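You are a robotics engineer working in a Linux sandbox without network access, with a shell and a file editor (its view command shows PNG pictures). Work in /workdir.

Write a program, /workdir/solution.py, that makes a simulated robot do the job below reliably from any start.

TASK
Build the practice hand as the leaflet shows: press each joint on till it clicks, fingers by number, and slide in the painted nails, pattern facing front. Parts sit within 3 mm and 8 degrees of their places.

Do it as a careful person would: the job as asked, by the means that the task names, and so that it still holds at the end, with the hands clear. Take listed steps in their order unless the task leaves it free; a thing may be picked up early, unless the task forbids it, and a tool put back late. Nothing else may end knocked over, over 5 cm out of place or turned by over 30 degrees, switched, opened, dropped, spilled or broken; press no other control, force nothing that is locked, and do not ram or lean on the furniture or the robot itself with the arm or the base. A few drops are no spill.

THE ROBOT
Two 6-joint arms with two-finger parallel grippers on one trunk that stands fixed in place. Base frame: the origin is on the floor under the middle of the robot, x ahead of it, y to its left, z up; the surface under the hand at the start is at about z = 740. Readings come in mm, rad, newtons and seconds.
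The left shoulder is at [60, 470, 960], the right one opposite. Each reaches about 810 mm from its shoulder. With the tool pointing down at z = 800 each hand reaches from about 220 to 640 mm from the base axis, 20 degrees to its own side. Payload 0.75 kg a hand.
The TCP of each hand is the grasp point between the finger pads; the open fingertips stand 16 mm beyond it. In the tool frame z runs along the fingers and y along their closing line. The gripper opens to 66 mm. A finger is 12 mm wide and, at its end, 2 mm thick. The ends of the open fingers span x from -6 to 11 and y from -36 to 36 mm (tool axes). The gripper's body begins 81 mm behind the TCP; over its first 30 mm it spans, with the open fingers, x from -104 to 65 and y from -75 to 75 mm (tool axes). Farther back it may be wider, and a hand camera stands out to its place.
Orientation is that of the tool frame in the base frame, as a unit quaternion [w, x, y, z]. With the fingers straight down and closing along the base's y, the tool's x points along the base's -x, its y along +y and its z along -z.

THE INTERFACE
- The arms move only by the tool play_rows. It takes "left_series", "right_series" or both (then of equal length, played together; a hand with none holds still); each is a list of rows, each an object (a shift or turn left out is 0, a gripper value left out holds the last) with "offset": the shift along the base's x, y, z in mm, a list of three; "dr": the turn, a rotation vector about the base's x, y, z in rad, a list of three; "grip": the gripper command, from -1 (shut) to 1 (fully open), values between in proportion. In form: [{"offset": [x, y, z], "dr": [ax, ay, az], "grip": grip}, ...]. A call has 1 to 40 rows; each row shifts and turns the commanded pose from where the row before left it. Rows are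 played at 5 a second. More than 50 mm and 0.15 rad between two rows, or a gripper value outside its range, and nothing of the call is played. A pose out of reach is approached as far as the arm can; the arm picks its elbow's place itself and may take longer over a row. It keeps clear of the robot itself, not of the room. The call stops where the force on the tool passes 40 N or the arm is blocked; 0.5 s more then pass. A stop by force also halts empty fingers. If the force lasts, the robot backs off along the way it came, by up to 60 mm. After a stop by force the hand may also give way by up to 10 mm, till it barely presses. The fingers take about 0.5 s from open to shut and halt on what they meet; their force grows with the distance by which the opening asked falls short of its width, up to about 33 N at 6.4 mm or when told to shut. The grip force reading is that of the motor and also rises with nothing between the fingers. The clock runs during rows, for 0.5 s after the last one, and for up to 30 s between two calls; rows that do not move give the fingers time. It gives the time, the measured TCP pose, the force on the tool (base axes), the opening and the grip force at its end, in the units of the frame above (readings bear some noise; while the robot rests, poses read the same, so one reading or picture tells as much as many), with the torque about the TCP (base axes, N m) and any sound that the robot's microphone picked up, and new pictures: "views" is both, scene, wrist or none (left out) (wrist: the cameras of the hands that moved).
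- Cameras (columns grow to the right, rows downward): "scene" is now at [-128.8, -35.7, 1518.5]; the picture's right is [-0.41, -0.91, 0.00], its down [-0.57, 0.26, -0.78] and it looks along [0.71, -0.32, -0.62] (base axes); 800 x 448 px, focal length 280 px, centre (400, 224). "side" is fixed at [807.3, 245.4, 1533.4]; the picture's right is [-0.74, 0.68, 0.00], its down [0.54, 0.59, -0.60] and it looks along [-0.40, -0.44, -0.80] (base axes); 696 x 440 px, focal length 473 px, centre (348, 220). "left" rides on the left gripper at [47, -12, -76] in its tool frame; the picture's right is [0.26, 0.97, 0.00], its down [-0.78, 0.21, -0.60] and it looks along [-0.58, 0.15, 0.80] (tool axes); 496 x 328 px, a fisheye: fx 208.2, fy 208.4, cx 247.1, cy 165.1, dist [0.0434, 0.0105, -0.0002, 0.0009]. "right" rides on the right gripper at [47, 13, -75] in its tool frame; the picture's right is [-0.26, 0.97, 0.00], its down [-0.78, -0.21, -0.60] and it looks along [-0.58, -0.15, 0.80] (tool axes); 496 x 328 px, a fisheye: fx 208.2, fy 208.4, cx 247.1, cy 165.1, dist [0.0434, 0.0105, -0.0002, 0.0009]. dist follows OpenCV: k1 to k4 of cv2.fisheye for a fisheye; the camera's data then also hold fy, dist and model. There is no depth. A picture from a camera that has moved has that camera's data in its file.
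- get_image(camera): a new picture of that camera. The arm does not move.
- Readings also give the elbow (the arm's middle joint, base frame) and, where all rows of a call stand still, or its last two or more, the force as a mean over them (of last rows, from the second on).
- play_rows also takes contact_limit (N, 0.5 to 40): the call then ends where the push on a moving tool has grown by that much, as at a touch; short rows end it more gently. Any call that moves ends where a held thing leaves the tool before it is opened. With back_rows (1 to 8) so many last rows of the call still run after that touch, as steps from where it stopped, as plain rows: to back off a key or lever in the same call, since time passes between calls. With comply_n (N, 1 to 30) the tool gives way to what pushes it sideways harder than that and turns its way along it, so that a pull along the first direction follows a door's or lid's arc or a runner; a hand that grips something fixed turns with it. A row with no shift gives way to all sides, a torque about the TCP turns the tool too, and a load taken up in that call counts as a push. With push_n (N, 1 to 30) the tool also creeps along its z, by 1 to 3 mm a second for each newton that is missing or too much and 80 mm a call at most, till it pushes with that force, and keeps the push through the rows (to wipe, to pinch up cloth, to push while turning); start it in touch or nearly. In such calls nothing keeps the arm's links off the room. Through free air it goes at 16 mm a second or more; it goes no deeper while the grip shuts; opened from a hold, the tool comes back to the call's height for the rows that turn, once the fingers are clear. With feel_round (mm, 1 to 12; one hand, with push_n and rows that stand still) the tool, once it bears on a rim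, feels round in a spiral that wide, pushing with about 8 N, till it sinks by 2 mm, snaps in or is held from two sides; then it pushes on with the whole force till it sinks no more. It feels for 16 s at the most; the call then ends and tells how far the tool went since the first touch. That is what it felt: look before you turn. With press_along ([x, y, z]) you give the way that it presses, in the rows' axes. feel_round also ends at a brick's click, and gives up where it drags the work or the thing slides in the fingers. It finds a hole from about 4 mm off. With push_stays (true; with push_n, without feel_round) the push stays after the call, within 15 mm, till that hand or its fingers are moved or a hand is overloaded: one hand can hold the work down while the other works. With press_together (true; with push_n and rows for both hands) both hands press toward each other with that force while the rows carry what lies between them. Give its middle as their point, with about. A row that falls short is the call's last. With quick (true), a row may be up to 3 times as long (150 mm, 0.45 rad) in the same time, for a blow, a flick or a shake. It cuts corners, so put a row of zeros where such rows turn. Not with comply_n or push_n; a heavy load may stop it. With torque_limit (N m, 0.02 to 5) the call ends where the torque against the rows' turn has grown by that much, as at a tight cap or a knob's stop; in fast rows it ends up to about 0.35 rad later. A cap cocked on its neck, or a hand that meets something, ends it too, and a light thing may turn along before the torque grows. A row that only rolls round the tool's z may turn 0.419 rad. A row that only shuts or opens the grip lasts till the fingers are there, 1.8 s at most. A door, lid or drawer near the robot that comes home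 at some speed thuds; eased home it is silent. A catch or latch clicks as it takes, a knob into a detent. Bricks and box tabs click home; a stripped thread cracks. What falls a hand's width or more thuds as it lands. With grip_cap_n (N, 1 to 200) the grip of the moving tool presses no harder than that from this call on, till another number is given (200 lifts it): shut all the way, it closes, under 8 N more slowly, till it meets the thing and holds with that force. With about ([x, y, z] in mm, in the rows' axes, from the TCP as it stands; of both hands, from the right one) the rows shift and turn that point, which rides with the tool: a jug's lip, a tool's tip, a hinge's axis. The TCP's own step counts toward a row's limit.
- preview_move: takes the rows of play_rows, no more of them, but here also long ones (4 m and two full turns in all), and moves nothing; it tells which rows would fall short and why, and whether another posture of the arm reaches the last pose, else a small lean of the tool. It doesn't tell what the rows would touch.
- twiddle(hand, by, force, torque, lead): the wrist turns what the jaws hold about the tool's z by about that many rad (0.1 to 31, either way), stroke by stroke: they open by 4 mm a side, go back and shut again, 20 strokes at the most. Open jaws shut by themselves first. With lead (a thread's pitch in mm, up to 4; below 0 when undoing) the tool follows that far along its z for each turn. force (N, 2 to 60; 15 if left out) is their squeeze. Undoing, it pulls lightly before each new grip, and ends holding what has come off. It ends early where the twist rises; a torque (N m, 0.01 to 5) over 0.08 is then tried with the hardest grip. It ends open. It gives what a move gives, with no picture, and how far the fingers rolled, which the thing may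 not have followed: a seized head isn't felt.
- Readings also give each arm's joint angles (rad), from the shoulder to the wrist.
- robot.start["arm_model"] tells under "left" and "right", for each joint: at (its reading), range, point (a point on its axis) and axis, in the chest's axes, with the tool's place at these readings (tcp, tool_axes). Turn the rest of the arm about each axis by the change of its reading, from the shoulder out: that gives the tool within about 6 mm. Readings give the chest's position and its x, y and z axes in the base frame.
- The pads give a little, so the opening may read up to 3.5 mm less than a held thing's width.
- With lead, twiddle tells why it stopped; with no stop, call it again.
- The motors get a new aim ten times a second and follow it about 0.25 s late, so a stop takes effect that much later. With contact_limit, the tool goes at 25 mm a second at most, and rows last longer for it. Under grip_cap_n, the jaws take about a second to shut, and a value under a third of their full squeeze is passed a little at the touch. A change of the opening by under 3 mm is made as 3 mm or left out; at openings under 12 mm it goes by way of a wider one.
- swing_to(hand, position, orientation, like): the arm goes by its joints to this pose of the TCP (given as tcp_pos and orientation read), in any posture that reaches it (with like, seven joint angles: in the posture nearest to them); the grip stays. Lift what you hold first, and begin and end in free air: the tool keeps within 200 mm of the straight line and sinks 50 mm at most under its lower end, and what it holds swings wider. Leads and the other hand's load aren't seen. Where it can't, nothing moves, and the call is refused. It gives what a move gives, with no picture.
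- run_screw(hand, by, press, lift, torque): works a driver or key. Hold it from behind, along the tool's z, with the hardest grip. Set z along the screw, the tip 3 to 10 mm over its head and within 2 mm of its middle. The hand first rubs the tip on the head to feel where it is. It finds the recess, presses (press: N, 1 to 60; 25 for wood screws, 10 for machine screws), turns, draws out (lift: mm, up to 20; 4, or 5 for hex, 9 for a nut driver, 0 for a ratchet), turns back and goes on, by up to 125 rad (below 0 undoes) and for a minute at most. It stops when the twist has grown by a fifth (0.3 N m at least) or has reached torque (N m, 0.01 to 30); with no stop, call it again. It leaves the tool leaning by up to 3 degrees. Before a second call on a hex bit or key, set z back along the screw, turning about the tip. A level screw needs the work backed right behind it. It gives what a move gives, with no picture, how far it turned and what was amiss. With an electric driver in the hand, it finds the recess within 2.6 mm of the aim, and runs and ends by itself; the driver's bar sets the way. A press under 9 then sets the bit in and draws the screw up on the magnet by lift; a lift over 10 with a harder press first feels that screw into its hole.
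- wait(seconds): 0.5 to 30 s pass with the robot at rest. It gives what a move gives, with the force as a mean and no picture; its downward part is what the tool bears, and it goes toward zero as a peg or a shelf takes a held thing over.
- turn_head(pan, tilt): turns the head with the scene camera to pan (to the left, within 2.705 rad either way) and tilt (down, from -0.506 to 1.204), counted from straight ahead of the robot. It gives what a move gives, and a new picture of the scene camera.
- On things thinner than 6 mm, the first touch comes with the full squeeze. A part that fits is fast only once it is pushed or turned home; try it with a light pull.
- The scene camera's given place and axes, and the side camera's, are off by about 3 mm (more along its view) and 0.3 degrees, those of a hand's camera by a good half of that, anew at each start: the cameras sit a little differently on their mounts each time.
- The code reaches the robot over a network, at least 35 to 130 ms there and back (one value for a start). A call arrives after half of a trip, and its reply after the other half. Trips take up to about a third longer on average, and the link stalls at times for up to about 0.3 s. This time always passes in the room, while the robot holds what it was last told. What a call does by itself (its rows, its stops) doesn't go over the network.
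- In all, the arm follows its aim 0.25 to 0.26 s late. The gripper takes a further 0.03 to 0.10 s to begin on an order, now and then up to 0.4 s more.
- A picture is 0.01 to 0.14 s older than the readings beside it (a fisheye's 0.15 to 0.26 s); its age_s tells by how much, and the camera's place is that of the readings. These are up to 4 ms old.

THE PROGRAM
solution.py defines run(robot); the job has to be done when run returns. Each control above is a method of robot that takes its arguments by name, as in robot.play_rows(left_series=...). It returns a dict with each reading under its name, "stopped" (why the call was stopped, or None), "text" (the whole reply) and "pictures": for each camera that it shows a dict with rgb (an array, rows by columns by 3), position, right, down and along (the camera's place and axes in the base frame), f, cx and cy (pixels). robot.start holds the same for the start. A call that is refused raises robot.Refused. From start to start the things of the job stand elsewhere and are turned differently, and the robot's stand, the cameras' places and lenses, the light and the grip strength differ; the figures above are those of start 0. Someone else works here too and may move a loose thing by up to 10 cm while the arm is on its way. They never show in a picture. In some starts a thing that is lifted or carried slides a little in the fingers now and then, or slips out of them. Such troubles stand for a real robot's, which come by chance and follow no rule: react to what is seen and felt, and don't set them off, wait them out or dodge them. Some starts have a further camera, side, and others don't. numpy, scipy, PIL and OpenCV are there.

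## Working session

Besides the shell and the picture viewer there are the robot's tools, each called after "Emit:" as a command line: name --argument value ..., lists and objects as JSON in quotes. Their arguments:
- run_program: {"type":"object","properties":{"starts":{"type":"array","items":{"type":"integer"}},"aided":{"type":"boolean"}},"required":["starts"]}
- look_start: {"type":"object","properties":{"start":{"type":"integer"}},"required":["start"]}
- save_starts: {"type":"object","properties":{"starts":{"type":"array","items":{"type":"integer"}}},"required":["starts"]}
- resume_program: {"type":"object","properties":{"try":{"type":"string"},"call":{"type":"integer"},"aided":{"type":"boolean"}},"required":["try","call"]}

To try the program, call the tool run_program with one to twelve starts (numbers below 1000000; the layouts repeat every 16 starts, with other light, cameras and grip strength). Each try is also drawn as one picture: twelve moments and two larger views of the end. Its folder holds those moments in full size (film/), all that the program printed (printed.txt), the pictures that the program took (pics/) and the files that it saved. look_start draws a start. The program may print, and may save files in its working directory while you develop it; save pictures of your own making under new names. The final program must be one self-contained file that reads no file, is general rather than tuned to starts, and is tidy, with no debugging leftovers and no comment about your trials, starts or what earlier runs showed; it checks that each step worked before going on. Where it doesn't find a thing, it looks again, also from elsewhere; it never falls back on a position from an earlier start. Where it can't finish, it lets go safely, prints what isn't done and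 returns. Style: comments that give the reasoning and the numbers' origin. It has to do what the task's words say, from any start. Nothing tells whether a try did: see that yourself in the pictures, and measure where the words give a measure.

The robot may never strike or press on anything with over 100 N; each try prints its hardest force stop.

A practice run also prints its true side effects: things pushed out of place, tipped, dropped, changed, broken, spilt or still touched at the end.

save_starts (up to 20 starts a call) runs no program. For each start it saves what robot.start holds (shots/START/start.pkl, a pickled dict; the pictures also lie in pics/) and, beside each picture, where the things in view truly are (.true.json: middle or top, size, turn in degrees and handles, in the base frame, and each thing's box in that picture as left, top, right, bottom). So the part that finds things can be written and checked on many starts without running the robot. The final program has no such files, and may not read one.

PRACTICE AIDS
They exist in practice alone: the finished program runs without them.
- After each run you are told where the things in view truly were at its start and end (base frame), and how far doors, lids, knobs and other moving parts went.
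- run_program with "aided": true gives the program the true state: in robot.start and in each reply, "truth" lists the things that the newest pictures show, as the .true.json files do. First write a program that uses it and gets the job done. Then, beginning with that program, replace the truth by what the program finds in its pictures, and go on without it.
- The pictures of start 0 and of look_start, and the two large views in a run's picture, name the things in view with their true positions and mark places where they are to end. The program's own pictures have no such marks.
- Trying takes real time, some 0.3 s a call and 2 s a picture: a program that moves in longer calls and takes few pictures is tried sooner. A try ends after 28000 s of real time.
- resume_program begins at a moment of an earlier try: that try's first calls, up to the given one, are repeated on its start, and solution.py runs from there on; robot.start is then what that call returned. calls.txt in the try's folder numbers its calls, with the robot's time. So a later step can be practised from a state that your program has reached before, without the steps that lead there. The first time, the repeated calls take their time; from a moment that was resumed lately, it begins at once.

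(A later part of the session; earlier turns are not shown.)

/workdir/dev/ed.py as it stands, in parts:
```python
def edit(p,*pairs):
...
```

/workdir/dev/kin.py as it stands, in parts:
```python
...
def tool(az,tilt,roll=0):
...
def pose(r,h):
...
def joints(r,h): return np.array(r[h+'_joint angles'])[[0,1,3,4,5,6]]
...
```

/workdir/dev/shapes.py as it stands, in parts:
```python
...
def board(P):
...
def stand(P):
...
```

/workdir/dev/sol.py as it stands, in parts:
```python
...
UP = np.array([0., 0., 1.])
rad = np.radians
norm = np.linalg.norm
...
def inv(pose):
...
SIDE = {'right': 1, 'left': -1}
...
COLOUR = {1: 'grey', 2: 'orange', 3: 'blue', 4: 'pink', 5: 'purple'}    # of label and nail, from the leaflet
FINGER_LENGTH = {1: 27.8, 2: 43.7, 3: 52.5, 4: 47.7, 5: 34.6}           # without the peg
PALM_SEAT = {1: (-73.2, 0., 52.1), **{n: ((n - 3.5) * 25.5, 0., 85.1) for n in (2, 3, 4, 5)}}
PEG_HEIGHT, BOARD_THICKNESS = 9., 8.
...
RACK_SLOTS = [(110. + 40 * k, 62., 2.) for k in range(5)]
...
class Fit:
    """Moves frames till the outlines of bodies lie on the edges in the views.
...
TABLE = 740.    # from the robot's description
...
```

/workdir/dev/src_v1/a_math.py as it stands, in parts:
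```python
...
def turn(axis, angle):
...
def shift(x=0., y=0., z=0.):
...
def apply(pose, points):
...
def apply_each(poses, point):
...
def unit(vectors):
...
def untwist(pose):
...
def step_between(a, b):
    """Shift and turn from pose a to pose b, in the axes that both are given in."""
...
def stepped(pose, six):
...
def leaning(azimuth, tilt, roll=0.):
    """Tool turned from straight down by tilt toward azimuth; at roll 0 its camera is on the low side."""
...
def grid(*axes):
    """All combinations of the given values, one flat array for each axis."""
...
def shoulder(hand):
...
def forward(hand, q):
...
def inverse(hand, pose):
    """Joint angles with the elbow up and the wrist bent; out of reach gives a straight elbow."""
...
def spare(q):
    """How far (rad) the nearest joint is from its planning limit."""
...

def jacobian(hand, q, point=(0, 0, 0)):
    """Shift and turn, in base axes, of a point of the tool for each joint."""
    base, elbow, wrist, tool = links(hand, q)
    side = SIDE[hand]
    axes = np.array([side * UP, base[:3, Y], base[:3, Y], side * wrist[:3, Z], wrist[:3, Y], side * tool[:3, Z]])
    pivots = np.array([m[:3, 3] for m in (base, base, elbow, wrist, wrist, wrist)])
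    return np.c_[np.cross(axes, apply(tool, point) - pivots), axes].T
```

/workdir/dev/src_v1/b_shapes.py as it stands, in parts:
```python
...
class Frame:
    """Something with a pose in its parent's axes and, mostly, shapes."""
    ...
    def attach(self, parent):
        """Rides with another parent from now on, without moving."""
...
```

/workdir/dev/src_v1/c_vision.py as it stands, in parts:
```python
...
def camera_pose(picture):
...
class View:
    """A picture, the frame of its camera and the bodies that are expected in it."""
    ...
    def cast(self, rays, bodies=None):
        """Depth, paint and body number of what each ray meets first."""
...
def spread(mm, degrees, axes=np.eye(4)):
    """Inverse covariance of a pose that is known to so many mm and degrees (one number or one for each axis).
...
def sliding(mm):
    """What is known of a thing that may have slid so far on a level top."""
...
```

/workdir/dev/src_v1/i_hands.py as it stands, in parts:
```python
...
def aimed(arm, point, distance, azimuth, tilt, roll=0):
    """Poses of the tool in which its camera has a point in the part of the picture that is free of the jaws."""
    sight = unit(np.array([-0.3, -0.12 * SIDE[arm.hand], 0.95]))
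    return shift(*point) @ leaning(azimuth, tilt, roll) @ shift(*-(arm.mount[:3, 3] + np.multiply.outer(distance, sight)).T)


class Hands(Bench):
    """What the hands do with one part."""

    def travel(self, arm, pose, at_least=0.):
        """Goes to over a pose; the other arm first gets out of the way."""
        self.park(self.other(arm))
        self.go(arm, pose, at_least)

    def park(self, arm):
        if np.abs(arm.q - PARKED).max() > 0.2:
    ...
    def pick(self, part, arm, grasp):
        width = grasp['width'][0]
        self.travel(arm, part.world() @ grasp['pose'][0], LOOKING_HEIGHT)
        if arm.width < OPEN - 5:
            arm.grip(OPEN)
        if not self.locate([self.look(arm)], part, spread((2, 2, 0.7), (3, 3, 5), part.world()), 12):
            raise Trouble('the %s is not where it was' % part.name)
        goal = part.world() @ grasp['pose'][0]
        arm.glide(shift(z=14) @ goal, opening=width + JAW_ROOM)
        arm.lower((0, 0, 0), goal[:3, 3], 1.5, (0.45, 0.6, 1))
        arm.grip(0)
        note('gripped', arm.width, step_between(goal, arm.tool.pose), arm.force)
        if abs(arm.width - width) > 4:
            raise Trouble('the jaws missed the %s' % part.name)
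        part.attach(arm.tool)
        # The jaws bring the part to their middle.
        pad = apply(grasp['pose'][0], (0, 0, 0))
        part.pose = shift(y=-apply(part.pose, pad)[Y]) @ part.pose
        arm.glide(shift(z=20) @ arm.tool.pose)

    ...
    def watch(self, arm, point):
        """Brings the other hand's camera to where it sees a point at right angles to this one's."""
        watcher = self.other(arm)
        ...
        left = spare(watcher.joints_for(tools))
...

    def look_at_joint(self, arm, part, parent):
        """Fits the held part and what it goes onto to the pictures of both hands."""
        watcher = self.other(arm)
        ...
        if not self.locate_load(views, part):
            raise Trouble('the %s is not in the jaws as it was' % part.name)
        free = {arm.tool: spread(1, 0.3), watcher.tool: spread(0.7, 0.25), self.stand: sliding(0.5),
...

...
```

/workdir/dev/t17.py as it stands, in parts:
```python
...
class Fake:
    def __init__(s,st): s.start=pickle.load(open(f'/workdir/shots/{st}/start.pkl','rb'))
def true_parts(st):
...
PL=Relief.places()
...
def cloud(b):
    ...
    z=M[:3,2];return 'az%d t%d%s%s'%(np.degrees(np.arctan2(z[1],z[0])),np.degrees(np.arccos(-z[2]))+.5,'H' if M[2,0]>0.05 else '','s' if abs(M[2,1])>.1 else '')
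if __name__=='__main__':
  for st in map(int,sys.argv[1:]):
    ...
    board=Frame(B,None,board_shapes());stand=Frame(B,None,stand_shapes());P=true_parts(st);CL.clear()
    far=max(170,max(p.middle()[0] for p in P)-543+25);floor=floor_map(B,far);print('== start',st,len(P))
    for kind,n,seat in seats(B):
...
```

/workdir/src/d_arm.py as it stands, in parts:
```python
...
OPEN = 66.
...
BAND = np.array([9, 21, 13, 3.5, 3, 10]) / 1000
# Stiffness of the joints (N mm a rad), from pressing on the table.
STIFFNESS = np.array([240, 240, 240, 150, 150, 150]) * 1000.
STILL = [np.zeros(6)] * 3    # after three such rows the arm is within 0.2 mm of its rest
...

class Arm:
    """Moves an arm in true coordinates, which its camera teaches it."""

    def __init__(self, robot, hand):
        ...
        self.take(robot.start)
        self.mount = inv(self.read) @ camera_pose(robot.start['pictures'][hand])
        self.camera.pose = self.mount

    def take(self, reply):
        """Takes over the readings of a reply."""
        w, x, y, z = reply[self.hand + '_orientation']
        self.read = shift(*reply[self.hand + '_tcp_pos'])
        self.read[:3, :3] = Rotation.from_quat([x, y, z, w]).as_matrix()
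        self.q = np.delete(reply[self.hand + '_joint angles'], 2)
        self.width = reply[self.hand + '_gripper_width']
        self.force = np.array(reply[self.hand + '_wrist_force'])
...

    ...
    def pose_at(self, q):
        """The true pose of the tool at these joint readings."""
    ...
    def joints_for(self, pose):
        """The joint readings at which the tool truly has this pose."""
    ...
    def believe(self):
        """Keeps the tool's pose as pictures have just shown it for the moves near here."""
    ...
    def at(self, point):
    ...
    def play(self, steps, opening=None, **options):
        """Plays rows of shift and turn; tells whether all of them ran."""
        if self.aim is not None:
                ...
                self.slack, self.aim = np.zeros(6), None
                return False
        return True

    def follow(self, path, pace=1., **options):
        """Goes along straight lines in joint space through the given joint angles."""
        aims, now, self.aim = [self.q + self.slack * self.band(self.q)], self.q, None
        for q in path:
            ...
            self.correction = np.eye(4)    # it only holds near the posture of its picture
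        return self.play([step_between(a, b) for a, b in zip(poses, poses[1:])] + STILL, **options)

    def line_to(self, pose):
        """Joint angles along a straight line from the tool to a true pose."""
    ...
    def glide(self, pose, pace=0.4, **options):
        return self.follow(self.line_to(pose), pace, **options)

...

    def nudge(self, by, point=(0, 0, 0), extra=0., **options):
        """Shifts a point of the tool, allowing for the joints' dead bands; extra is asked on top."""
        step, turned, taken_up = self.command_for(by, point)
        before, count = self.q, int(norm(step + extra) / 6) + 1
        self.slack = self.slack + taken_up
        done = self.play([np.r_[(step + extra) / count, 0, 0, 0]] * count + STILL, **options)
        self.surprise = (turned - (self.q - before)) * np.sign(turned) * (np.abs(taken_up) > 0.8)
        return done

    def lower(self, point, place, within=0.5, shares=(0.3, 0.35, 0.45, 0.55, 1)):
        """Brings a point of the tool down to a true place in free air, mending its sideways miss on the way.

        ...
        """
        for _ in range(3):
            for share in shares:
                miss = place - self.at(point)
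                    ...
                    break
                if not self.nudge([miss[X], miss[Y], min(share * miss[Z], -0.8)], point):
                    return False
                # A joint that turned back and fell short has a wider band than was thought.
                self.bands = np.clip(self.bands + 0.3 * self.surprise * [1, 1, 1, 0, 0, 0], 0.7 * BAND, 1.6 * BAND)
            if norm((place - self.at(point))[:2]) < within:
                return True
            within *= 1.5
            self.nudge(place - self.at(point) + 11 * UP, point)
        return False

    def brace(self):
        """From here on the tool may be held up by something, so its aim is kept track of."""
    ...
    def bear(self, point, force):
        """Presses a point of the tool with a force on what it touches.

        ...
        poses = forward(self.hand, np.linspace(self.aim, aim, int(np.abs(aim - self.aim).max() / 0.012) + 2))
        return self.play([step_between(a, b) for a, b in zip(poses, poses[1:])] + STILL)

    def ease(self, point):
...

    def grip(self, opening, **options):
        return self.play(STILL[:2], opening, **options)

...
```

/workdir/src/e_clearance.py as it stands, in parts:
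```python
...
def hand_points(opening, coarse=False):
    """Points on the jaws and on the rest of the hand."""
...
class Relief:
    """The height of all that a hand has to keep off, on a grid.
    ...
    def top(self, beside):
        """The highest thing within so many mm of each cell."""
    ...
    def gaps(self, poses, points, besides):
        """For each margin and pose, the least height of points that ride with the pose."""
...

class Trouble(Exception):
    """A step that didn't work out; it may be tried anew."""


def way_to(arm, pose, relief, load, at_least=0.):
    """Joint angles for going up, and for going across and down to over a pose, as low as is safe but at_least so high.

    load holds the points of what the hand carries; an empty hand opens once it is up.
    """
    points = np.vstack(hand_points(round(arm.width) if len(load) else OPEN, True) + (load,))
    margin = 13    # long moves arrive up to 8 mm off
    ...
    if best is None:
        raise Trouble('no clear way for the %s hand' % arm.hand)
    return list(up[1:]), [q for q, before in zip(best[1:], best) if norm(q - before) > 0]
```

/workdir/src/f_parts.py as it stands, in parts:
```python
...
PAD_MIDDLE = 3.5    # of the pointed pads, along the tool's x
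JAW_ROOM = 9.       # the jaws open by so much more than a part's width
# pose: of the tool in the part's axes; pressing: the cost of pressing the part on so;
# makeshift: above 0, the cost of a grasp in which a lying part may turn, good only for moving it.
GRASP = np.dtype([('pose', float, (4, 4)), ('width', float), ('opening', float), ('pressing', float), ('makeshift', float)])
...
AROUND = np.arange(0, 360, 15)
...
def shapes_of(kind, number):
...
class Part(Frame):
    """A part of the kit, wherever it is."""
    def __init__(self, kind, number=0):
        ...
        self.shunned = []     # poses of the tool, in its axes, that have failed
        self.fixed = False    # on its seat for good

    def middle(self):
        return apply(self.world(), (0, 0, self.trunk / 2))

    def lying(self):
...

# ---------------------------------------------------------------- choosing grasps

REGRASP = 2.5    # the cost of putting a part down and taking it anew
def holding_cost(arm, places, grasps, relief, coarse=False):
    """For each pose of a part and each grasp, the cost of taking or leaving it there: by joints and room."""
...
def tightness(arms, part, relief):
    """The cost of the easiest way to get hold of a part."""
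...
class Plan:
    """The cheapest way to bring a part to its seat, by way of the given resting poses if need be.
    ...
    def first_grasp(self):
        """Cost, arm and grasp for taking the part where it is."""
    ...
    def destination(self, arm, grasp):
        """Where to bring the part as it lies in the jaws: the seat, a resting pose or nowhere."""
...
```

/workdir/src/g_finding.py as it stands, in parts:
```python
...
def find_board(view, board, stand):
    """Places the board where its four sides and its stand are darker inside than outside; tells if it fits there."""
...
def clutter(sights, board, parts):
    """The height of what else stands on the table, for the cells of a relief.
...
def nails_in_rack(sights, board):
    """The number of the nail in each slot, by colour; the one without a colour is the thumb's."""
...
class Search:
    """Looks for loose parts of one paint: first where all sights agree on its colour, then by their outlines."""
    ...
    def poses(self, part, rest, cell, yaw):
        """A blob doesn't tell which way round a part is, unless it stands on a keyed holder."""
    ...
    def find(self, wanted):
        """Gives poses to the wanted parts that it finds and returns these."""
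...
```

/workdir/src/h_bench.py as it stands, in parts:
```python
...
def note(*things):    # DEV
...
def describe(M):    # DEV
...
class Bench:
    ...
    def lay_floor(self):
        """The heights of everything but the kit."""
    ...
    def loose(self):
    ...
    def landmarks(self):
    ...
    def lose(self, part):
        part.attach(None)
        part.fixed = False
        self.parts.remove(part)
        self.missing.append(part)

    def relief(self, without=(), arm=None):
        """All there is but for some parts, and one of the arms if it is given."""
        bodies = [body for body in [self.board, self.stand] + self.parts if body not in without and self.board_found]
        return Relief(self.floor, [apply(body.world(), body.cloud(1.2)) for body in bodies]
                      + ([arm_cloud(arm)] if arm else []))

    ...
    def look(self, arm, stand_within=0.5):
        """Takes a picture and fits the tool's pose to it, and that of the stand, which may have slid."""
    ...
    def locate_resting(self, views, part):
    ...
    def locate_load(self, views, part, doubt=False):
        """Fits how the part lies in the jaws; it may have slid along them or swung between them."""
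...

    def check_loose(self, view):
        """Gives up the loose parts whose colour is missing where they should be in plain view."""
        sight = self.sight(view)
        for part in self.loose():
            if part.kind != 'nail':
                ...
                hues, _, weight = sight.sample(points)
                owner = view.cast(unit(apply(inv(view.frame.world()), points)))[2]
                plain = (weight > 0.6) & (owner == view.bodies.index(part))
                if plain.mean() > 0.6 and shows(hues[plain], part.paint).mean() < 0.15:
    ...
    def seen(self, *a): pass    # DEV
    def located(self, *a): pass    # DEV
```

```bash
cd /workdir && rm src/i_hands.py && cat > src/i_scout.py <<'E'


# ---------------------------------------------------------------- moving about and searching

PARKED = np.array([0., -0.55, 2.1, 0., 1.4, 0.])    # folded, straight ahead of the shoulder
# Views of the board: a point of it, then azimuth, tilt and roll of the tool. They
# differ in every joint, so that they also calibrate the arms.
TOUR = {'right': ((120, -25, 0, 5, 0), (70, -15, 30, 25, 0), (250, -90, -45, -10, 0), (200, 0, 70, 20, 0),
                  (210, 105, -10, 5, 0), (150, 15, 0, 25, 0), (290, 0, -70, 10, 0), (150, -25, 0, 0, 150),
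                  (10, -45, 0, 28, 0)),
        'left': ((-110, -25, 0, 8, 0), (-70, -15, 20, 25, 0), (-150, -25, -55, 10, 0), (-110, -25, 60, 25, 0),
                 (-50, 15, -10, 33, 0), (-130, -60, 0, 5, 140), (0, -15, 20, 38, 0))}
# The same for the table round the board.
OUTSKIRTS = {'right': ((40, -190, 0, -5, 0), (60, -170, 60, 10, 0), (200, -190, -30, -15, 0), (380, -100, -40, -10, 0),
                       (350, -150, 20, -10, 0), (70, 110, 20, 30, 0), (130, 130, -10, 25, 0)),
             'left': ((-40, -190, 0, -5, 0), (-60, -170, 60, 10, 0), (-200, -190, -30, -15, 0), (-300, -60, -30, -5, 0),
                      (-70, 110, 20, 30, 0), (-170, 120, -10, 25, 0))}


def aimed(arm, point, distance, azimuth, tilt, roll=0):
    """Poses of the tool in which its camera has a point in the part of the picture that is free of the jaws."""
    sight = unit(np.array([-0.3, -0.12 * SIDE[arm.hand], 0.95]))
    camera = arm.mount[:3, 3] + np.multiply.outer(distance, sight)
    return shift(*point) @ leaning(azimuth, tilt, roll) @ shift(*-camera.T)


class Scout(Bench):
    """Moves the hands through free air and finds the kit with their cameras."""

    def go(self, arm, pose, at_least=0.):
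        """Goes to over a pose, as near to it as is safe without a look."""
        held = self.held(arm)
        load = apply(held.pose, held.cloud(4)) if held else np.zeros((0, 3))
        up, across = way_to(arm, pose, self.relief([held], self.other(arm)), load, at_least)
        if held or arm.width > OPEN - 5:
            arm.follow(up + across)
        else:
            arm.follow(up)
            arm.follow(across or [arm.q], opening=OPEN)

    def park(self, arm):
        if np.abs(arm.q - PARKED).max() > 0.2:
            self.go(arm, arm.pose_at(PARKED))

    def travel(self, arm, pose, at_least=0.):
        """The other arm first gets out of the way."""
        self.park(self.other(arm))
        self.go(arm, pose, at_least)

    def watch(self, arm, point):
        """Brings the other hand's camera to where it sees a point at right angles to this one's."""
        watcher = self.other(arm)
        azimuth, tilt, distance = grid(np.arange(-90, 91, 15), (22, 35, 48, 60), (140, 160, 185, 220))
        tools = aimed(watcher, point, distance, azimuth, tilt)
        sights = unit(point - apply_each(tools, watcher.mount[:3, 3]))
        costs = (np.where(spare(watcher.joints_for(tools)) > 0, distance / 60, np.inf) + 2 * np.abs(sights[:, Z])
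                 + 4 * (sights @ unit(point - arm.camera.world()[:3, 3])) ** 2)
        relief = self.relief(arm=arm)
        for k in np.argsort(costs)[:np.isfinite(costs).sum()]:
            if relief.gaps(tools[k:k + 1], np.vstack(hand_points(OPEN)), [22])[0, 0] > 14:
                note('watch', describe(tools[k]), distance[k])    # DEV
                return self.go(watcher, tools[k])
        raise Trouble('there is no place to watch from')

    def sight_of(self, arm, point, azimuth, tilt, roll=0, distance=230):
        """Looks at a point from about the given side, counted from the shoulder's; None if the hand can't."""
        side, ahead = SIDE[arm.hand], np.degrees(np.arctan2(*(point - shoulder(arm.hand))[1::-1]))
        aside, steeper, farther = grid(np.arange(-30, 31, 15), np.arange(-20, 41, 5), (0, -30, 40))
        tools = aimed(arm, point, distance + farther, ahead + side * azimuth + aside, tilt + steeper, side * roll)
        costs = np.abs(aside) / 15 + np.abs(steeper) / 7 + np.abs(farther) / 25
        clear = self.relief().gaps(tools, np.vstack(hand_points(OPEN, True)), [13])[0] > 15
        costs[~clear | (spare(arm.joints_for(tools)) < 0.1)] = np.inf
        for k in np.argsort(costs)[:min(3, np.isfinite(costs).sum())]:
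            try:
                self.travel(arm, tools[k])
            except NoWay:
                continue
            return self.sight(self.look(arm, 3))

    def tour(self, stops):
        sights = [self.sight_of(arm, apply(self.board.pose, (x, y, 0)), *angles)
                  for arm in self.arms for x, y, *angles in stops[arm.hand]]
        return [sight for sight in sights if sight]

    def circle(self, point):
        """Sights of the table round a point from four sides."""
        point = np.r_[point[:2], TABLE + 15]
        arms = sorted(self.arms, key=lambda arm: norm(point - shoulder(arm.hand)))
        second = arms[norm(point - shoulder(arms[1].hand)) < 720]
        sights = [self.sight_of(arm, point, *angles) for arm, angles in (
            (arms[0], (-50, 5)), (arms[0], (0, 25)), (arms[0], (60, 15)), (second, (15, 5)))]
        return [sight for sight in sights if sight]

    def find_missing(self, sights):
        """Large parts first, as they may hide the others."""
        for sight in sights:
            self.check_loose(sight)
        for kinds in (('cuff',), ('palm',), ('finger', 'tip')):
            wanted = [part for part in self.missing if part.kind in kinds]
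            if wanted and sights:
                for part in Search(sights, self.board, self.stand, self.parts, wanted[0].paint).find(wanted):
                    note('found', part.name, part.middle(), 'lying' * int(part.lying()))    # DEV
                    self.missing.remove(part)
                    self.parts.append(part)
                    part.shunned = []
        self.lay_floor()

    def search(self):
        """Looks for the missing parts where they were last seen, then all over the board, then round it."""
        sights = []
        for part in list(self.missing):
            if part in self.missing and part.last_seen is not None:
                sights += self.circle(part.last_seen)
                self.find_missing(sights)
        for stops in (TOUR, OUTSKIRTS):
            if self.missing:
                sights += self.tour(stops)
                self.find_missing(sights)

    def survey(self):
        """Finds the board with the head's camera, then the kit and the clutter with those of the hands."""
        for arm in self.arms:
            self.park(arm)
        for pan, tilt in ((-0.1, 0.75), (-0.4, 0.65), (0.2, 0.85)):
            picture = self.robot.turn_head(pan=pan, tilt=tilt)['pictures']['scene']
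            view = View(picture, Frame(camera_pose(picture)), [self.board, self.stand])
            self.board_found = find_board(view, self.board, self.stand)
            if self.board_found:
                break
        else:
            raise Trouble('the board was not found')
        self.lay_floor()
        sights = self.tour(TOUR)
        if min(len(arm.sightings) for arm in self.arms) < 4:
            raise Trouble("the hands' cameras don't make out the board")
        for sight in sights:    # the first pictures gain from what later ones showed of the stand
            Fit([sight], [self.board, self.stand], {sight.frame: spread(1.5, 0.5)}, (4, 3, 2))
        for number, slot in zip(nails_in_rack(sights, self.board), RACK_SLOTS):
            nail = next(part for part in self.missing if part.name == 'nail %d' % number)
            nail.pose = self.board.pose @ shift(*slot)
            self.missing.remove(nail)
            self.parts.append(nail)
        self.find_missing(sights)
        if self.missing:
            sights += self.tour(OUTSKIRTS)
            self.find_missing(sights)
        self.clutter = clutter([self.sight(view)] + sights, self.board, self.parts)
        self.lay_floor()
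E
cat > src/j_hands.py <<'E'


# ---------------------------------------------------------------- taking, putting down and pressing on

LOOKING_HEIGHT = 35.
HARDEST_PUSH = 36    # N; the robot stops a call at 40 N on its reading


class Joint:
    """A part's place in the hand: its seat on an earlier part, and how high over it it starts to slide on."""

    def __init__(self, kind, number, onto, seat, entry):
        self.kind, self.number, self.onto, self.seat, self.entry = kind, number, onto, seat, entry
        self.name = kind + (' %d' % number if number else '')
        self.snaps = kind not in ('cuff', 'nail')
        self.part = None    # once it is on

    def base(self):
        return self.onto.part if isinstance(self.onto, Joint) else self.onto

    def world(self):
        return (self.base() or self.onto).world() @ self.seat

    def takes(self, part):
        return part.kind == self.kind and part.number in (0, self.number)


class Hands(Scout):
    """What the hands do with one part."""

    def holder(self, part):
        return next((arm for arm in self.arms if part.parent is arm.tool), None)

    def look_for(self, part, arm):
        """Fits a resting part to a new picture; gives it up if it isn't there."""
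        view, count = self.look(arm), len(self.parts)
        self.check_loose(self.sight(view))
        if part in self.parts and not self.locate_resting([view], part):
            self.lose(part)
        if len(self.parts) < count:
            raise Trouble('the %s is not where it was' % self.missing[-1].name)

    def pick(self, part, plan):
        for _ in range(3):
            cost, arm, grasp = plan.first_grasp()
            if not np.isfinite(cost):
                raise Trouble('no grasp reaches the %s' % part.name)
            planned = part.world() @ grasp['pose'][0]
            note(part.name, part.middle(), arm.hand, cost, describe(planned), grasp['pose'][0][:3, 3], 'makeshift' * int(grasp['makeshift'][0] > 0))    # DEV
            part.shunned.append(grasp['pose'][0])    # should it fail, the next try is another
            self.travel(arm, planned, LOOKING_HEIGHT)
            if arm.at((0, 0, 0))[Z] > planned[Z, 3] + LOOKING_HEIGHT + 25:
                self.check_loose(self.sight(self.look(arm)))
                arm.glide(shift(z=LOOKING_HEIGHT + 10) @ planned, opening=grasp['opening'][0])
            self.look_for(part, arm)
            goal = part.world() @ grasp['pose'][0]
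            before, now = (holding_cost(arm, pose[None] @ inv(grasp['pose']), grasp, plan.relief)[0, 0] for pose in (planned, goal))
            if now < before + 2.5 and norm(step_between(planned, goal)[3:]) < 0.5:
                break
            note('replan', before, now, step_between(planned, goal))    # DEV
            part.shunned.pop()
        else:
            raise Trouble('the %s looks different from every side' % part.name)
        if now < 1:
            arm.glide(shift(z=14) @ goal, opening=grasp['opening'][0])
            arm.lower((0, 0, 0), goal[:3, 3], 1.5, (0.45, 0.6, 1))
        else:    # little room: the jaws come down in small steps
            arm.glide(shift(z=LOOKING_HEIGHT - 5) @ goal, opening=grasp['opening'][0])
            self.look_for(part, arm)
            goal = part.world() @ grasp['pose'][0]
            arm.lower((0, 0, 0), goal[:3, 3], 1.5)
        arm.grip(0)
        note('gripped', arm.width, step_between(goal, arm.tool.pose), arm.force)    # DEV
        if not grips(arm, part, grasp):
            arm.grip(grasp['opening'][0])
            raise Trouble('the jaws missed the %s' % part.name)
        part.attach(arm.tool)
        part.grasp = grasp
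        # The jaws bring the part to their middle.
        part.pose = shift(y=-apply(part.pose, grasp['pose'][0][:3, 3])[Y]) @ part.pose
        arm.glide(shift(z=22) @ arm.tool.pose)
        self.feel_load(part, arm, True)

    def feel_load(self, part, arm, doubt=False):
        """Looks how the part lies in the jaws; if it has turned or slid, that is its grasp from now on."""
        self.locate_load([self.look(arm)], part, doubt)
        off = untwist(part.pose @ part.grasp['pose'][0])
        note('in hand', off)    # DEV
        if norm(off[:3]) > 4 or norm(off[3:]) > rad(8):
            part.grasp['pose'] = inv(part.pose)
            part.grasp['pressing'] += norm(off[:3]) / 5 + 3 * norm(off[3:]) if norm(off[3:]) < 0.5 else np.inf

    def put_down(self, part, arm, place):
        self.travel(arm, place @ inv(part.pose), 20)
        self.locate_load([self.look(arm)], part)
        goal = place @ inv(part.pose)
        arm.glide(shift(z=12) @ goal)
        arm.lower((0, 0, 0), goal[:3, 3] - UP, 5, (0.6, 1))
        note('put', step_between(place, part.world()), arm.force, 'at', apply(place, (0, 0, part.trunk / 2)), describe(goal), 'lying' * int(abs(place[2, 2]) < .7))    # DEV
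        self.release(part, arm, None)
        part.pose, part.shunned = place, []
        if part.grasp['makeshift'][0]:    # it may have rolled
            self.lose(part)
            self.search()

    def release(self, part, arm, onto):
        part.attach(onto)
        arm.grip(arm.width + JAW_ROOM + 3)
        arm.glide(shift(z=25) @ arm.tool.pose)

    def look_at_joint(self, part, arm, joint, doubt=False):
        """Fits the held part and what it goes onto to the pictures of both hands."""
        watcher = self.other(arm)
        views = [self.look(watcher, 2), self.view(arm)]
        if not self.locate_load(views, part, doubt):
            raise Trouble('the %s is not in the jaws as it was' % part.name)
        free = {arm.tool: spread(1, 0.3), watcher.tool: spread(0.7, 0.25), self.stand: sliding(0.5),
                part: spread((1.5, 0.5, 1.5), (4, 5, 4), part.pose)}
        if joint.base() is not self.stand:
            free[joint.base()] = spread(0.2, 0.4)
        before = arm.tool.pose    # DEV
        fit = Fit(views, self.landmarks() + [part], free, (6, 4, 3, 2))
        arm.believe()
        self.seen(arm, views, fit, before)    # DEV

    def align(self, part, arm, joint):
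        """Brings the held part to just over where it starts to slide on."""
        def over(height):
            # A nail comes down a little in front of its bed, so as not to land on the tip's crown.
            return joint.world() @ shift(0, -1.5 * (part.kind == 'nail'), joint.entry + height)

        self.travel(arm, over(16) @ inv(part.pose))
        self.look(arm, 2)
        arm.glide(over(16) @ inv(part.pose))
        self.watch(arm, over(6)[:3, 3])
        for attempt in range(4):
            self.look_at_joint(part, arm, joint, not attempt)
            miss = step_between(part.world(), over(16))
            note('miss', miss)    # DEV
            if norm(miss[:3]) > 15 or norm(miss[3:]) > rad(25):
                raise Trouble('the %s lies askew in the jaws' % part.name)
            if norm(miss[:3]) < 5 and norm(miss[3:]) < rad(2 + attempt / 3) or attempt == 3:
                break
            arm.glide(over(16) @ inv(part.pose))
        for attempt in range(3):
            arm.lower(part.pose[:3, 3], over(5.5)[:3, 3])
            self.look_at_joint(part, arm, joint)
            miss = step_between(part.world(), over(5.5))
            note('check', miss)    # DEV
            if norm(miss[:2]) < 1.5 and norm(miss[3:]) < rad(4.5):
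                return
            arm.glide(over(16) @ inv(part.pose))
        raise Trouble('the %s does not line up' % part.name)

    def press(self, part, arm, joint):
        """Slides the held part onto its joint and presses it home; tells if it is on."""
        def place():
            return apply(inv(joint.world()), arm.at(part.pose[:3, 3]))

        def down_to(height):
            arm.nudge(apply(joint.world(), (0, 0, height)) - arm.at(part.pose[:3, 3]), part.pose[:3, 3])
            note('to', height, place(), arm.force)    # DEV

        self.align(part, arm, joint)
        arm.clicked = False
        if part.kind == 'nail':    # it slides down the bed into its pocket
            for height in (14.5, 13, 11.5):
                down_to(height)
            self.look_at_joint(part, arm, joint)
        arm.brace()
        down_to(joint.entry - 3)
        while 4 < place()[Z] < joint.entry - 1:
            was = place()[Z]
            down_to(max(0, was - 12))
            if was - place()[Z] < 2:
                break
        # The push has to point into the stand's foot, or the stand tips over its rim.
        pads = apply(part.pose, (0, 0, apply(inv(part.pose), (PAD_MIDDLE, 0, 8))[Z]))
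        middle = self.stand.world()[:3, 3]
        outward = (arm.at(pads) - middle) * [1, 1, 0]
        way = unit(middle + outward * min(1, 40 / (norm(outward) + 1e-9)) - arm.at(pads)) if joint.snaps else -UP
        try:
            for force in range(3, HARDEST_PUSH + 1 if joint.snaps else 4, 3):
                clicked, start = arm.clicked, place()
                arm.bear(pads, force * way)    # once more after the click, to seat it fully
                note('bear', force, place(), arm.force, step_between(joint.world(), part.world())[3:] * 57.3)    # DEV
                if clicked or norm(place()[:2]) > 10:
                    break
            arm.ease(pads)
        except Stopped:
            pass    # at the robot's force limit it backs off by itself
        note('eased', place(), arm.force)    # DEV
        return arm.clicked if joint.snaps else place()[Z] < 4

    def mount(self, part, arm, joint):
        if not self.press(part, arm, joint):
            self.look_at_joint(part, arm, joint)
            note('no click', untwist(inv(joint.world()) @ part.world()))    # DEV
            if apply(inv(joint.world()), part.world()[:3, 3])[Z] > 3:
                raise Trouble('the %s did not go home' % part.name)
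        part.attach(joint.base())
        note('on', joint.name, untwist(inv(joint.seat) @ part.pose))    # DEV
        part.pose, part.fixed, joint.part = joint.seat, True, part
        self.release(part, arm, joint.base())
        self.look(self.other(arm), 3)
E
cat > src/k_job.py <<'E'


# ---------------------------------------------------------------- the job

# Places on the bare table between the robot and the board where a part may be put down, best first.
SPOTS = [(x, y) for y in (-60, -160, 40, -260, 140, -360) for x in (390, 345)]


class Job(Hands):
    def __init__(self, robot):
        super().__init__(robot)
        # The leaflet's steps in their order. Seats and entries are measured on the parts.
        cuff = Joint('cuff', 0, self.stand, shift(z=18), 42)
        palm = Joint('palm', 0, self.stand, shift(z=40), 20)
        fingers = {n: Joint('finger', n, palm, shift(*PALM_SEAT[n]), PEG_HEIGHT) for n in COLOUR}
        # Tips and nails go on from the lowest to the highest, so that none is in the jaws' way.
        rising = sorted(COLOUR, key=lambda n: PALM_SEAT[n][Z] + FINGER_LENGTH[n])
        tips = {n: Joint('tip', n, fingers[n], shift(z=FINGER_LENGTH[n]), PEG_HEIGHT) for n in rising}
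        nails = [Joint('nail', n, tips[n], shift(0, -4.1, 14), 10) for n in rising]
        self.joints = [cuff, palm, *fingers.values(), *tips.values(), *nails]

    def plan(self, part, joint, due=True):
        relief = self.relief([part])
        radius = max(40, norm(part.cloud(4)[:, :2], axis=1).max() + 10)
        spots = [shift(x, y, TABLE) for x, y in SPOTS
                 if relief.gaps(shift(x, y, TABLE + 1)[None], np.zeros((1, 3)), [radius])[0, 0] > 0][:6]
        if part.kind == 'nail':    # only the rack holds a nail up
            slots = [self.board.pose @ shift(*slot) for slot in RACK_SLOTS]
            rests = [slot @ turn(Z, half) for slot in slots for half in (0, np.pi)
                     if all(norm(other.middle() - slot[:3, 3]) > 25 for other in self.parts if other is not part)]
        else:
            rests = [spot @ turn(Z, yaw) @ rest for spot in spots for yaw in rad(AROUND)
                     for rest in part.rests()[:3 if part.round else 1]]
        return Plan(self.arms, part, joint.world(), np.reshape(rests, (-1, 4, 4)), relief, due)

    def joint_for(self, part):
        return [joint for joint in self.joints if joint.takes(part) and not joint.part][-1]

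    def carry(self, part, joint, due=True):
        """Takes a part to its joint, by way of the table if it needs another grasp; unless it is due, only so far."""
        for _ in range(5):
            plan = self.plan(part, joint, due)
            if not self.holder(part):
                self.pick(part, plan)
            arm = self.holder(part)
            place = plan.destination(arm, part.grasp)
            if place is None:
                raise Trouble('there is no place for the %s' % part.name)
            if place is plan.seat:
                return self.mount(part, arm, joint)
            self.put_down(part, arm, place)
            if not due or part not in self.parts:
                return

    def free(self, part):
        """Moves aside the neighbour that keeps the jaws from a part, if there is one."""
        cost = tightness(self.arms, part, self.relief([part]))
        for other in sorted(self.loose(), key=lambda other: norm(other.middle() - part.middle())):
            if cost > 4 and other is not part and other.kind != 'nail' and norm(other.middle() - part.middle()) < 130:
                eased = tightness(self.arms, part, self.relief([part, other]))
                if eased + tightness(self.arms, other, self.relief([other])) < cost - 2:
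                    note('blocker', other.name, cost, eased)    # DEV
                    return self.carry(other, self.joint_for(other), False)

    def fetch_early(self):
        """Puts in front the parts that the hand would have grown over by the time they are due."""
        for part in self.loose():
            if part.round and norm((part.middle() - self.stand.world()[:3, 3])[:2]) < 170 and not part.fetched:
                earlier = self.joints[:self.joints.index(self.joint_for(part))]
                built = [Frame(joint.world(), None, shapes_of(joint.kind, joint.number)) for joint in earlier]
                gone = [other for other in self.loose() if any(joint.takes(other) for joint in earlier)]
                later = tightness(self.arms, part, self.relief([part] + gone, further=built))
                if later > 2.5 and tightness(self.arms, part, self.relief([part] + gone)) < later - 1:
                    note('early', part.name, later)    # DEV
                    self.free(part)
                    self.carry(part, self.joint_for(part), False)
                    part.fetched = True

    def advance(self, joint):
        """One try at putting on the next part."""
        held = [part for part in self.parts if self.holder(part)]
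        for part in held:
            self.carry(part, *((joint,) if joint.takes(part) else (self.joint_for(part), False)))
        if held:
            return
        if self.missing:
            self.search()
        if joint.kind in ('cuff', 'finger'):
            self.fetch_early()
        parts = [part for part in self.loose() if joint.takes(part)]
        if not parts:
            raise Trouble('the %s was not found' % joint.name)
        part = min(parts, key=lambda part: tightness(self.arms, part, self.relief([part]))) if parts[1:] else parts[0]
        self.free(part)
        self.carry(part, joint)

    def recover(self):
        """After trouble: whatever has left the jaws is missing, and the arms find out anew where they are."""
        for arm in self.arms:
            part = self.held(arm)
            arm.grip(0) if part else arm.play(STILL)
            if part and not grips(arm, part, part.grasp):
                self.lose(part)

    def build(self):
        for joint in self.joints:
            for _ in range(8):
                if joint.part:
                    break
                self.checkpoint(joint)    # DEV
                try:
                    self.advance(joint)
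                except Trouble as trouble:
                    print('%s: %s' % (joint.name, trouble))
                    self.recover()
            if not joint.part:
                raise Trouble('the %s could not be put on' % joint.name)

    def finish(self):
        for arm in self.arms:
            self.park(arm)
        undone = [joint.name for joint in self.joints if not joint.part]
        print('Not done: ' + ', '.join(undone) if undone else 'The hand is built.')


def run(robot):
    job = Job(robot)
    try:
        job.survey()
        job.build()
    except Trouble as trouble:
        print('Giving up:', trouble)
    job.finish()
E
python - <<'E'
import sys;sys.path.insert(0,'dev')
from ed import edit
edit('src/d_arm.py','''class Arm:
    """Moves an arm''','''class Trouble(Exception):
    """A step that didn't work out; it may be tried anew."""


class Stopped(Trouble):
    """The robot ended a move early."""


class Arm:
    """Moves an arm''',
'''"""Plays rows of shift and turn; tells whether all of them ran."""''','''"""Plays rows of shift and turn."""''',
'''                return False
        return True

    def follow(self, path, pace=1., **options):
        """Goes along straight lines in joint space through the given joint angles."""
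''','''                raise Stopped('the %s hand was stopped: %s' % (self.hand, reply['stopped'] or 'out of reach'))

    def follow(self, path, pace=1., **options):
        """Goes along straight lines in joint space through the given joint angles."""
        if not len(path):
            return
''',
'''        return self.play([step_between(a, b) for a, b in zip(poses, poses[1:])] + STILL, **options)''','''        self.play([step_between(a, b) for a, b in zip(poses, poses[1:])] + STILL, **options)''',
'''        return self.follow(self.line_to(pose), pace, **options)''','''        self.follow(self.line_to(pose), pace, **options)''',
'''        done = self.play([np.r_[(step + extra) / count, 0, 0, 0]] * count + STILL, **options)''','''        self.play([np.r_[step / count, 0, 0, 0]] * count + STILL)''',
'''point=(0, 0, 0), extra=0., **options):
        """Shifts a point of the tool, allowing for the joints' dead bands; extra is asked on top."""''','''point=(0, 0, 0)):
        """Shifts a point of the tool, allowing for the joints' dead bands."""''',
'int(norm(step + extra) / 6)','int(norm(step) / 6)',
'''        return done
''','',
'''                if not self.nudge([miss[X], miss[Y], min(share * miss[Z], -0.8)], point):
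                    return False
''','''                self.nudge([miss[X], miss[Y], min(share * miss[Z], -0.8)], point)
''',
'''        for _ in range(3):
            for share in shares:''','''        for attempt in range(3):
            if attempt:
                self.nudge(place - self.at(point) + 11 * UP, point)
            for share in shares:''',
'''            if norm((place - self.at(point))[:2]) < within:
                return True
            within *= 1.5
            self.nudge(place - self.at(point) + 11 * UP, point)
        return False
''','''            if norm((place - self.at(point))[:2]) < within * 1.5 ** attempt:
                break
''',
'''        return self.play([step_between(a, b) for a, b in zip(poses, poses[1:])] + STILL)''','''        self.play([step_between(a, b) for a, b in zip(poses, poses[1:])] + STILL)''',
'''    def grip(self, opening, **options):
        return self.play(STILL[:2], opening, **options)''','''    def grip(self, opening):
        self.play(STILL[:2], opening)''')
edit('src/e_clearance.py','''class Trouble(Exception):
    """A step that didn't work out; it may be tried anew."""''','''class NoWay(Trouble):
    """Nothing has moved, as no way was found."""''',"raise Trouble('no clear way for","raise NoWay('there is no clear way for")
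edit('src/f_parts.py','''        self.fixed = False    # on its seat for good
''','''        self.fixed = False    # on its seat for good
        self.fetched = False
        self.last_seen = None
''','''# ---------------------------------------------------------------- choosing grasps
''','''def grips(arm, part, grasp):
    """Whether the shut jaws are as far apart as they would be with the part between them."""
    if grasp['makeshift'][0]:
        return arm.width > 12
    return max(0.3, grasp['width'][0] - 4) < arm.width < grasp['width'][0] + 4


# ---------------------------------------------------------------- choosing grasps
''')
edit('src/h_bench.py','''        part.fixed = False
        self.parts.remove''','''        part.fixed, part.last_seen = False, part.middle()
        self.parts.remove''',
'''    def relief(self, without=(), arm=None):
        """All there is but for some parts, and one of the arms if it is given."""
        bodies = [body for body in [self.board, self.stand] + self.parts if body not in without and self.board_found]
        return Relief(self.floor, [apply(body.world(), body.cloud(1.2)) for body in bodies]''','''    def relief(self, without=(), arm=None, further=()):
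        """All there is but for some parts; with one of the arms and further bodies if these are given."""
        bodies = [body for body in [self.board, self.stand] + self.parts if body not in without and self.board_found]
        return Relief(self.floor, [apply(body.world(), body.cloud(1.2)) for body in bodies + list(further)]''',
'''    def check_loose(self, view):
        """Gives up the loose parts whose colour is missing where they should be in plain view."""
        sight = self.sight(view)
''','''    def check_loose(self, sight):
        """Gives up the loose parts whose colour is missing where they should be in plain view."""
''',
'''                owner = view.cast(unit(apply(inv(view.frame.world()), points)))[2]
                plain = (weight > 0.6) & (owner == view.bodies.index(part))''','''                owner = sight.cast(unit(apply(inv(sight.frame.world()), points)), self.parts)[2]
                plain = (weight > 0.6) & (owner == self.parts.index(part))''',
'''    def located(self, *a): pass    # DEV
''','''    def located(self, *a): pass    # DEV
    def checkpoint(self, *a): pass    # DEV
''')
E
python dev/build.py && python -c "
import sys;sys.path.insert(0,'dev');import sol"
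```

```text
(no output)
```

```bash
cd /workdir && cat > dev/t30.py <<'E'
"""kinematic dry run of the planner on the true layouts"""
from t17 import *
import io,contextlib
class Kin:
    def __init__(s,st):
        s.start=pickle.load(open(f'/workdir/shots/{st}/start.pkl','rb'));s.r={k:v for k,v in s.start.items() if k!='pictures'};s.n=0;s.rows=0;s.hold=18;s.minspare=9
        s.M={h:forward(h,np.delete(s.r[h+'_joint angles'],2)) for h in SIDE}
    def play_rows(s,views=None,**kw):
        (k,rows),=kw.items();h=k.split('_')[0];M=s.M[h];s.n+=1;s.rows+=len(rows)
        reach=lambda M:norm((M[:3,3]-shoulder(h))[:2])
        for r in rows:
            six=np.r_[r.get('offset',[0,0,0]),r.get('dr',[0,0,0])]
            assert norm(six[:3])<=50 and norm(six[3:])<=.15,six
            N=stepped(M,six);N[2,3]-=.038*(reach(N)-reach(M));M=N
            if 'grip' in r: s.r[h+'_gripper_width']=33*(r['grip']+1) or s.hold
            s.minspare=min(s.minspare,spare(inverse(h,M)))
        s.M[h]=M;q=inverse(h,M);x,y,z,w=Rotation.from_matrix(M[:3,:3]).as_quat()
        s.r.update({h+'_tcp_pos':M[:3,3].copy(),h+'_orientation':[w,x,y,z],h+'_joint angles':np.insert(q,2,0),'text':'','stopped':None});return dict(s.r)
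class Dry(Job):
    def look(s,*a): pass
    def view(s,*a): pass
    def sight(s,*a): pass
    def check_loose(s,*a): pass
    def look_for(s,part,arm): s.robot.hold=18 if part.round else None
    def locate_load(s,*a): return True
    def look_at_joint(s,*a): pass
    def search(s):
        s.parts+=s.missing;s.missing=[]
    def press(s,part,arm,joint):
        s.align(part,arm,joint);arm.glide(joint.world()@inv(part.pose));s.txt.append('> '+describe(arm.tool.pose));return True
    def pick(s,part,plan):
        c,arm,g=plan.first_grasp();s.robot.hold=g['width'][0];s.look_for=lambda *a:0
        s.txt.append('| %s@%d,%d %.1f %s %s%s'%(part.name,*part.middle()[:2],c,arm.hand[0],describe(part.world()@g['pose'][0]),'*'*int(g['makeshift'][0]>0)));super().pick(part,plan)
    def checkpoint(s,j):
        t=' '.join(s.txt)
        if t and (s.loud or t.count('|')>2 or '*' in t or 'blocker' in t or 'early' in t): print('  ',t,'%.0fs'%(time.time()-s.t))
        s.txt=[];s.t=time.time()
sol.BAND[:]=1e-5
def dry(st,loud=False,change=None):
    r=Kin(st);w=Dry(r);w.txt=[];w.loud=loud;w.t=t=time.time()
    sol.note=lambda *a:w.txt.append(str(a)) if a[0] in('early','blocker') else 0
    w.board.pose=shift(543,-98 if st==0 else -48,748)@turn(Z,rad(-90));w.board_found=True;w.parts=true_parts(st);w.missing=[]
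    for k in range(5-sum(p.kind=='tip' for p in w.parts)):
        p=Part('tip');p.pose=shift(511+30*k,-372,750)@turn(Z,rad(59))@turn(X,rad(90))@shift(z=-18);w.parts.append(p)
    if change: change(w)
    w.clutter=np.where((PL[:,0]>555)&(PL[:,1]<-405),810,740.);w.lay_floor();print('== start',st,len(w.parts))
    try:
        for a in w.arms: w.park(a)
        w.build()
    except Trouble as e: print('GIVE UP',e)
    w.checkpoint(0);w.finish();print('   calls',r.n,'rows',r.rows,'spare %.2f'%r.minspare,'%.0fs'%(time.time()-t))
if __name__=='__main__':
    for a in sys.argv[1:]: dry(abs(int(a)),a[0]=='+')
E
time python dev/t30.py +4
```

```text
== start 4 17
   | cuff@499,63 2.9 l az15 t30H | cuff@390,40 0.4 r az89 t37 > az89 t37 2s
   | palm@588,122 2.3 l az-90 t60 > az-89 t60 1s
   | finger 1@377,-277 2.5 r az-82 t39H | finger 1@345,40 0.0 l az-135 t30 > az-60 t30 4s
   | finger 2@475,-158 0.8 r az0 t45 > az0 t45 2s
   | finger 3@458,-316 2.5 r az71 t45H | finger 3@390,-60 0.0 r az-15 t30 > az75 t30 6s
   | finger 4@475,-198 0.3 r az90 t37 > az89 t37 1s
   | finger 5@475,-238 0.0 r az74 t30 > az74 t30 1s
   | tip@538,-158 2.9 r az0 t60 > az0 t60 1s
   | tip@538,-238 0.0 r az74 t30 > az75 t30 1s
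   | tip@510,-371 5.2 r az149 t15H | tip@390,-60 2.7 r az90 t45 | tip@390,-60 0.2 r az-29 t37 > az60 t37 6s
   | tip@573,-209 6.5 r az-55 t16 | tip@390,-60 2.7 r az90 t45 | tip@390,-60 0.2 r az0 t37 > az90 t37 6s
   | tip@677,-247 7.3 r az13 t30* | tip@389,-59 3.1 r az90 t46 | tip@390,-60 0.6 r az0 t45 > az90 t45 5s
   | nail 1@605,-238 2.3 r az0 t60 > az0 t60 0s
   | nail 5@605,-278 0.1 r az90 t37 > az89 t37 0s
   | nail 2@605,-318 3.0 r az0 t52 > az0 t52 0s
   | nail 4@605,-158 0.7 r az90 t45 > az89 t45 0s
   | nail 3@605,-198 1.0 r az90 t45 > az90 t45 0s
The hand is built.
   calls 452 rows 3675 spare 0.00 38s
real	0m38.109s
user	0m36.429s
sys	0m1.760s
```

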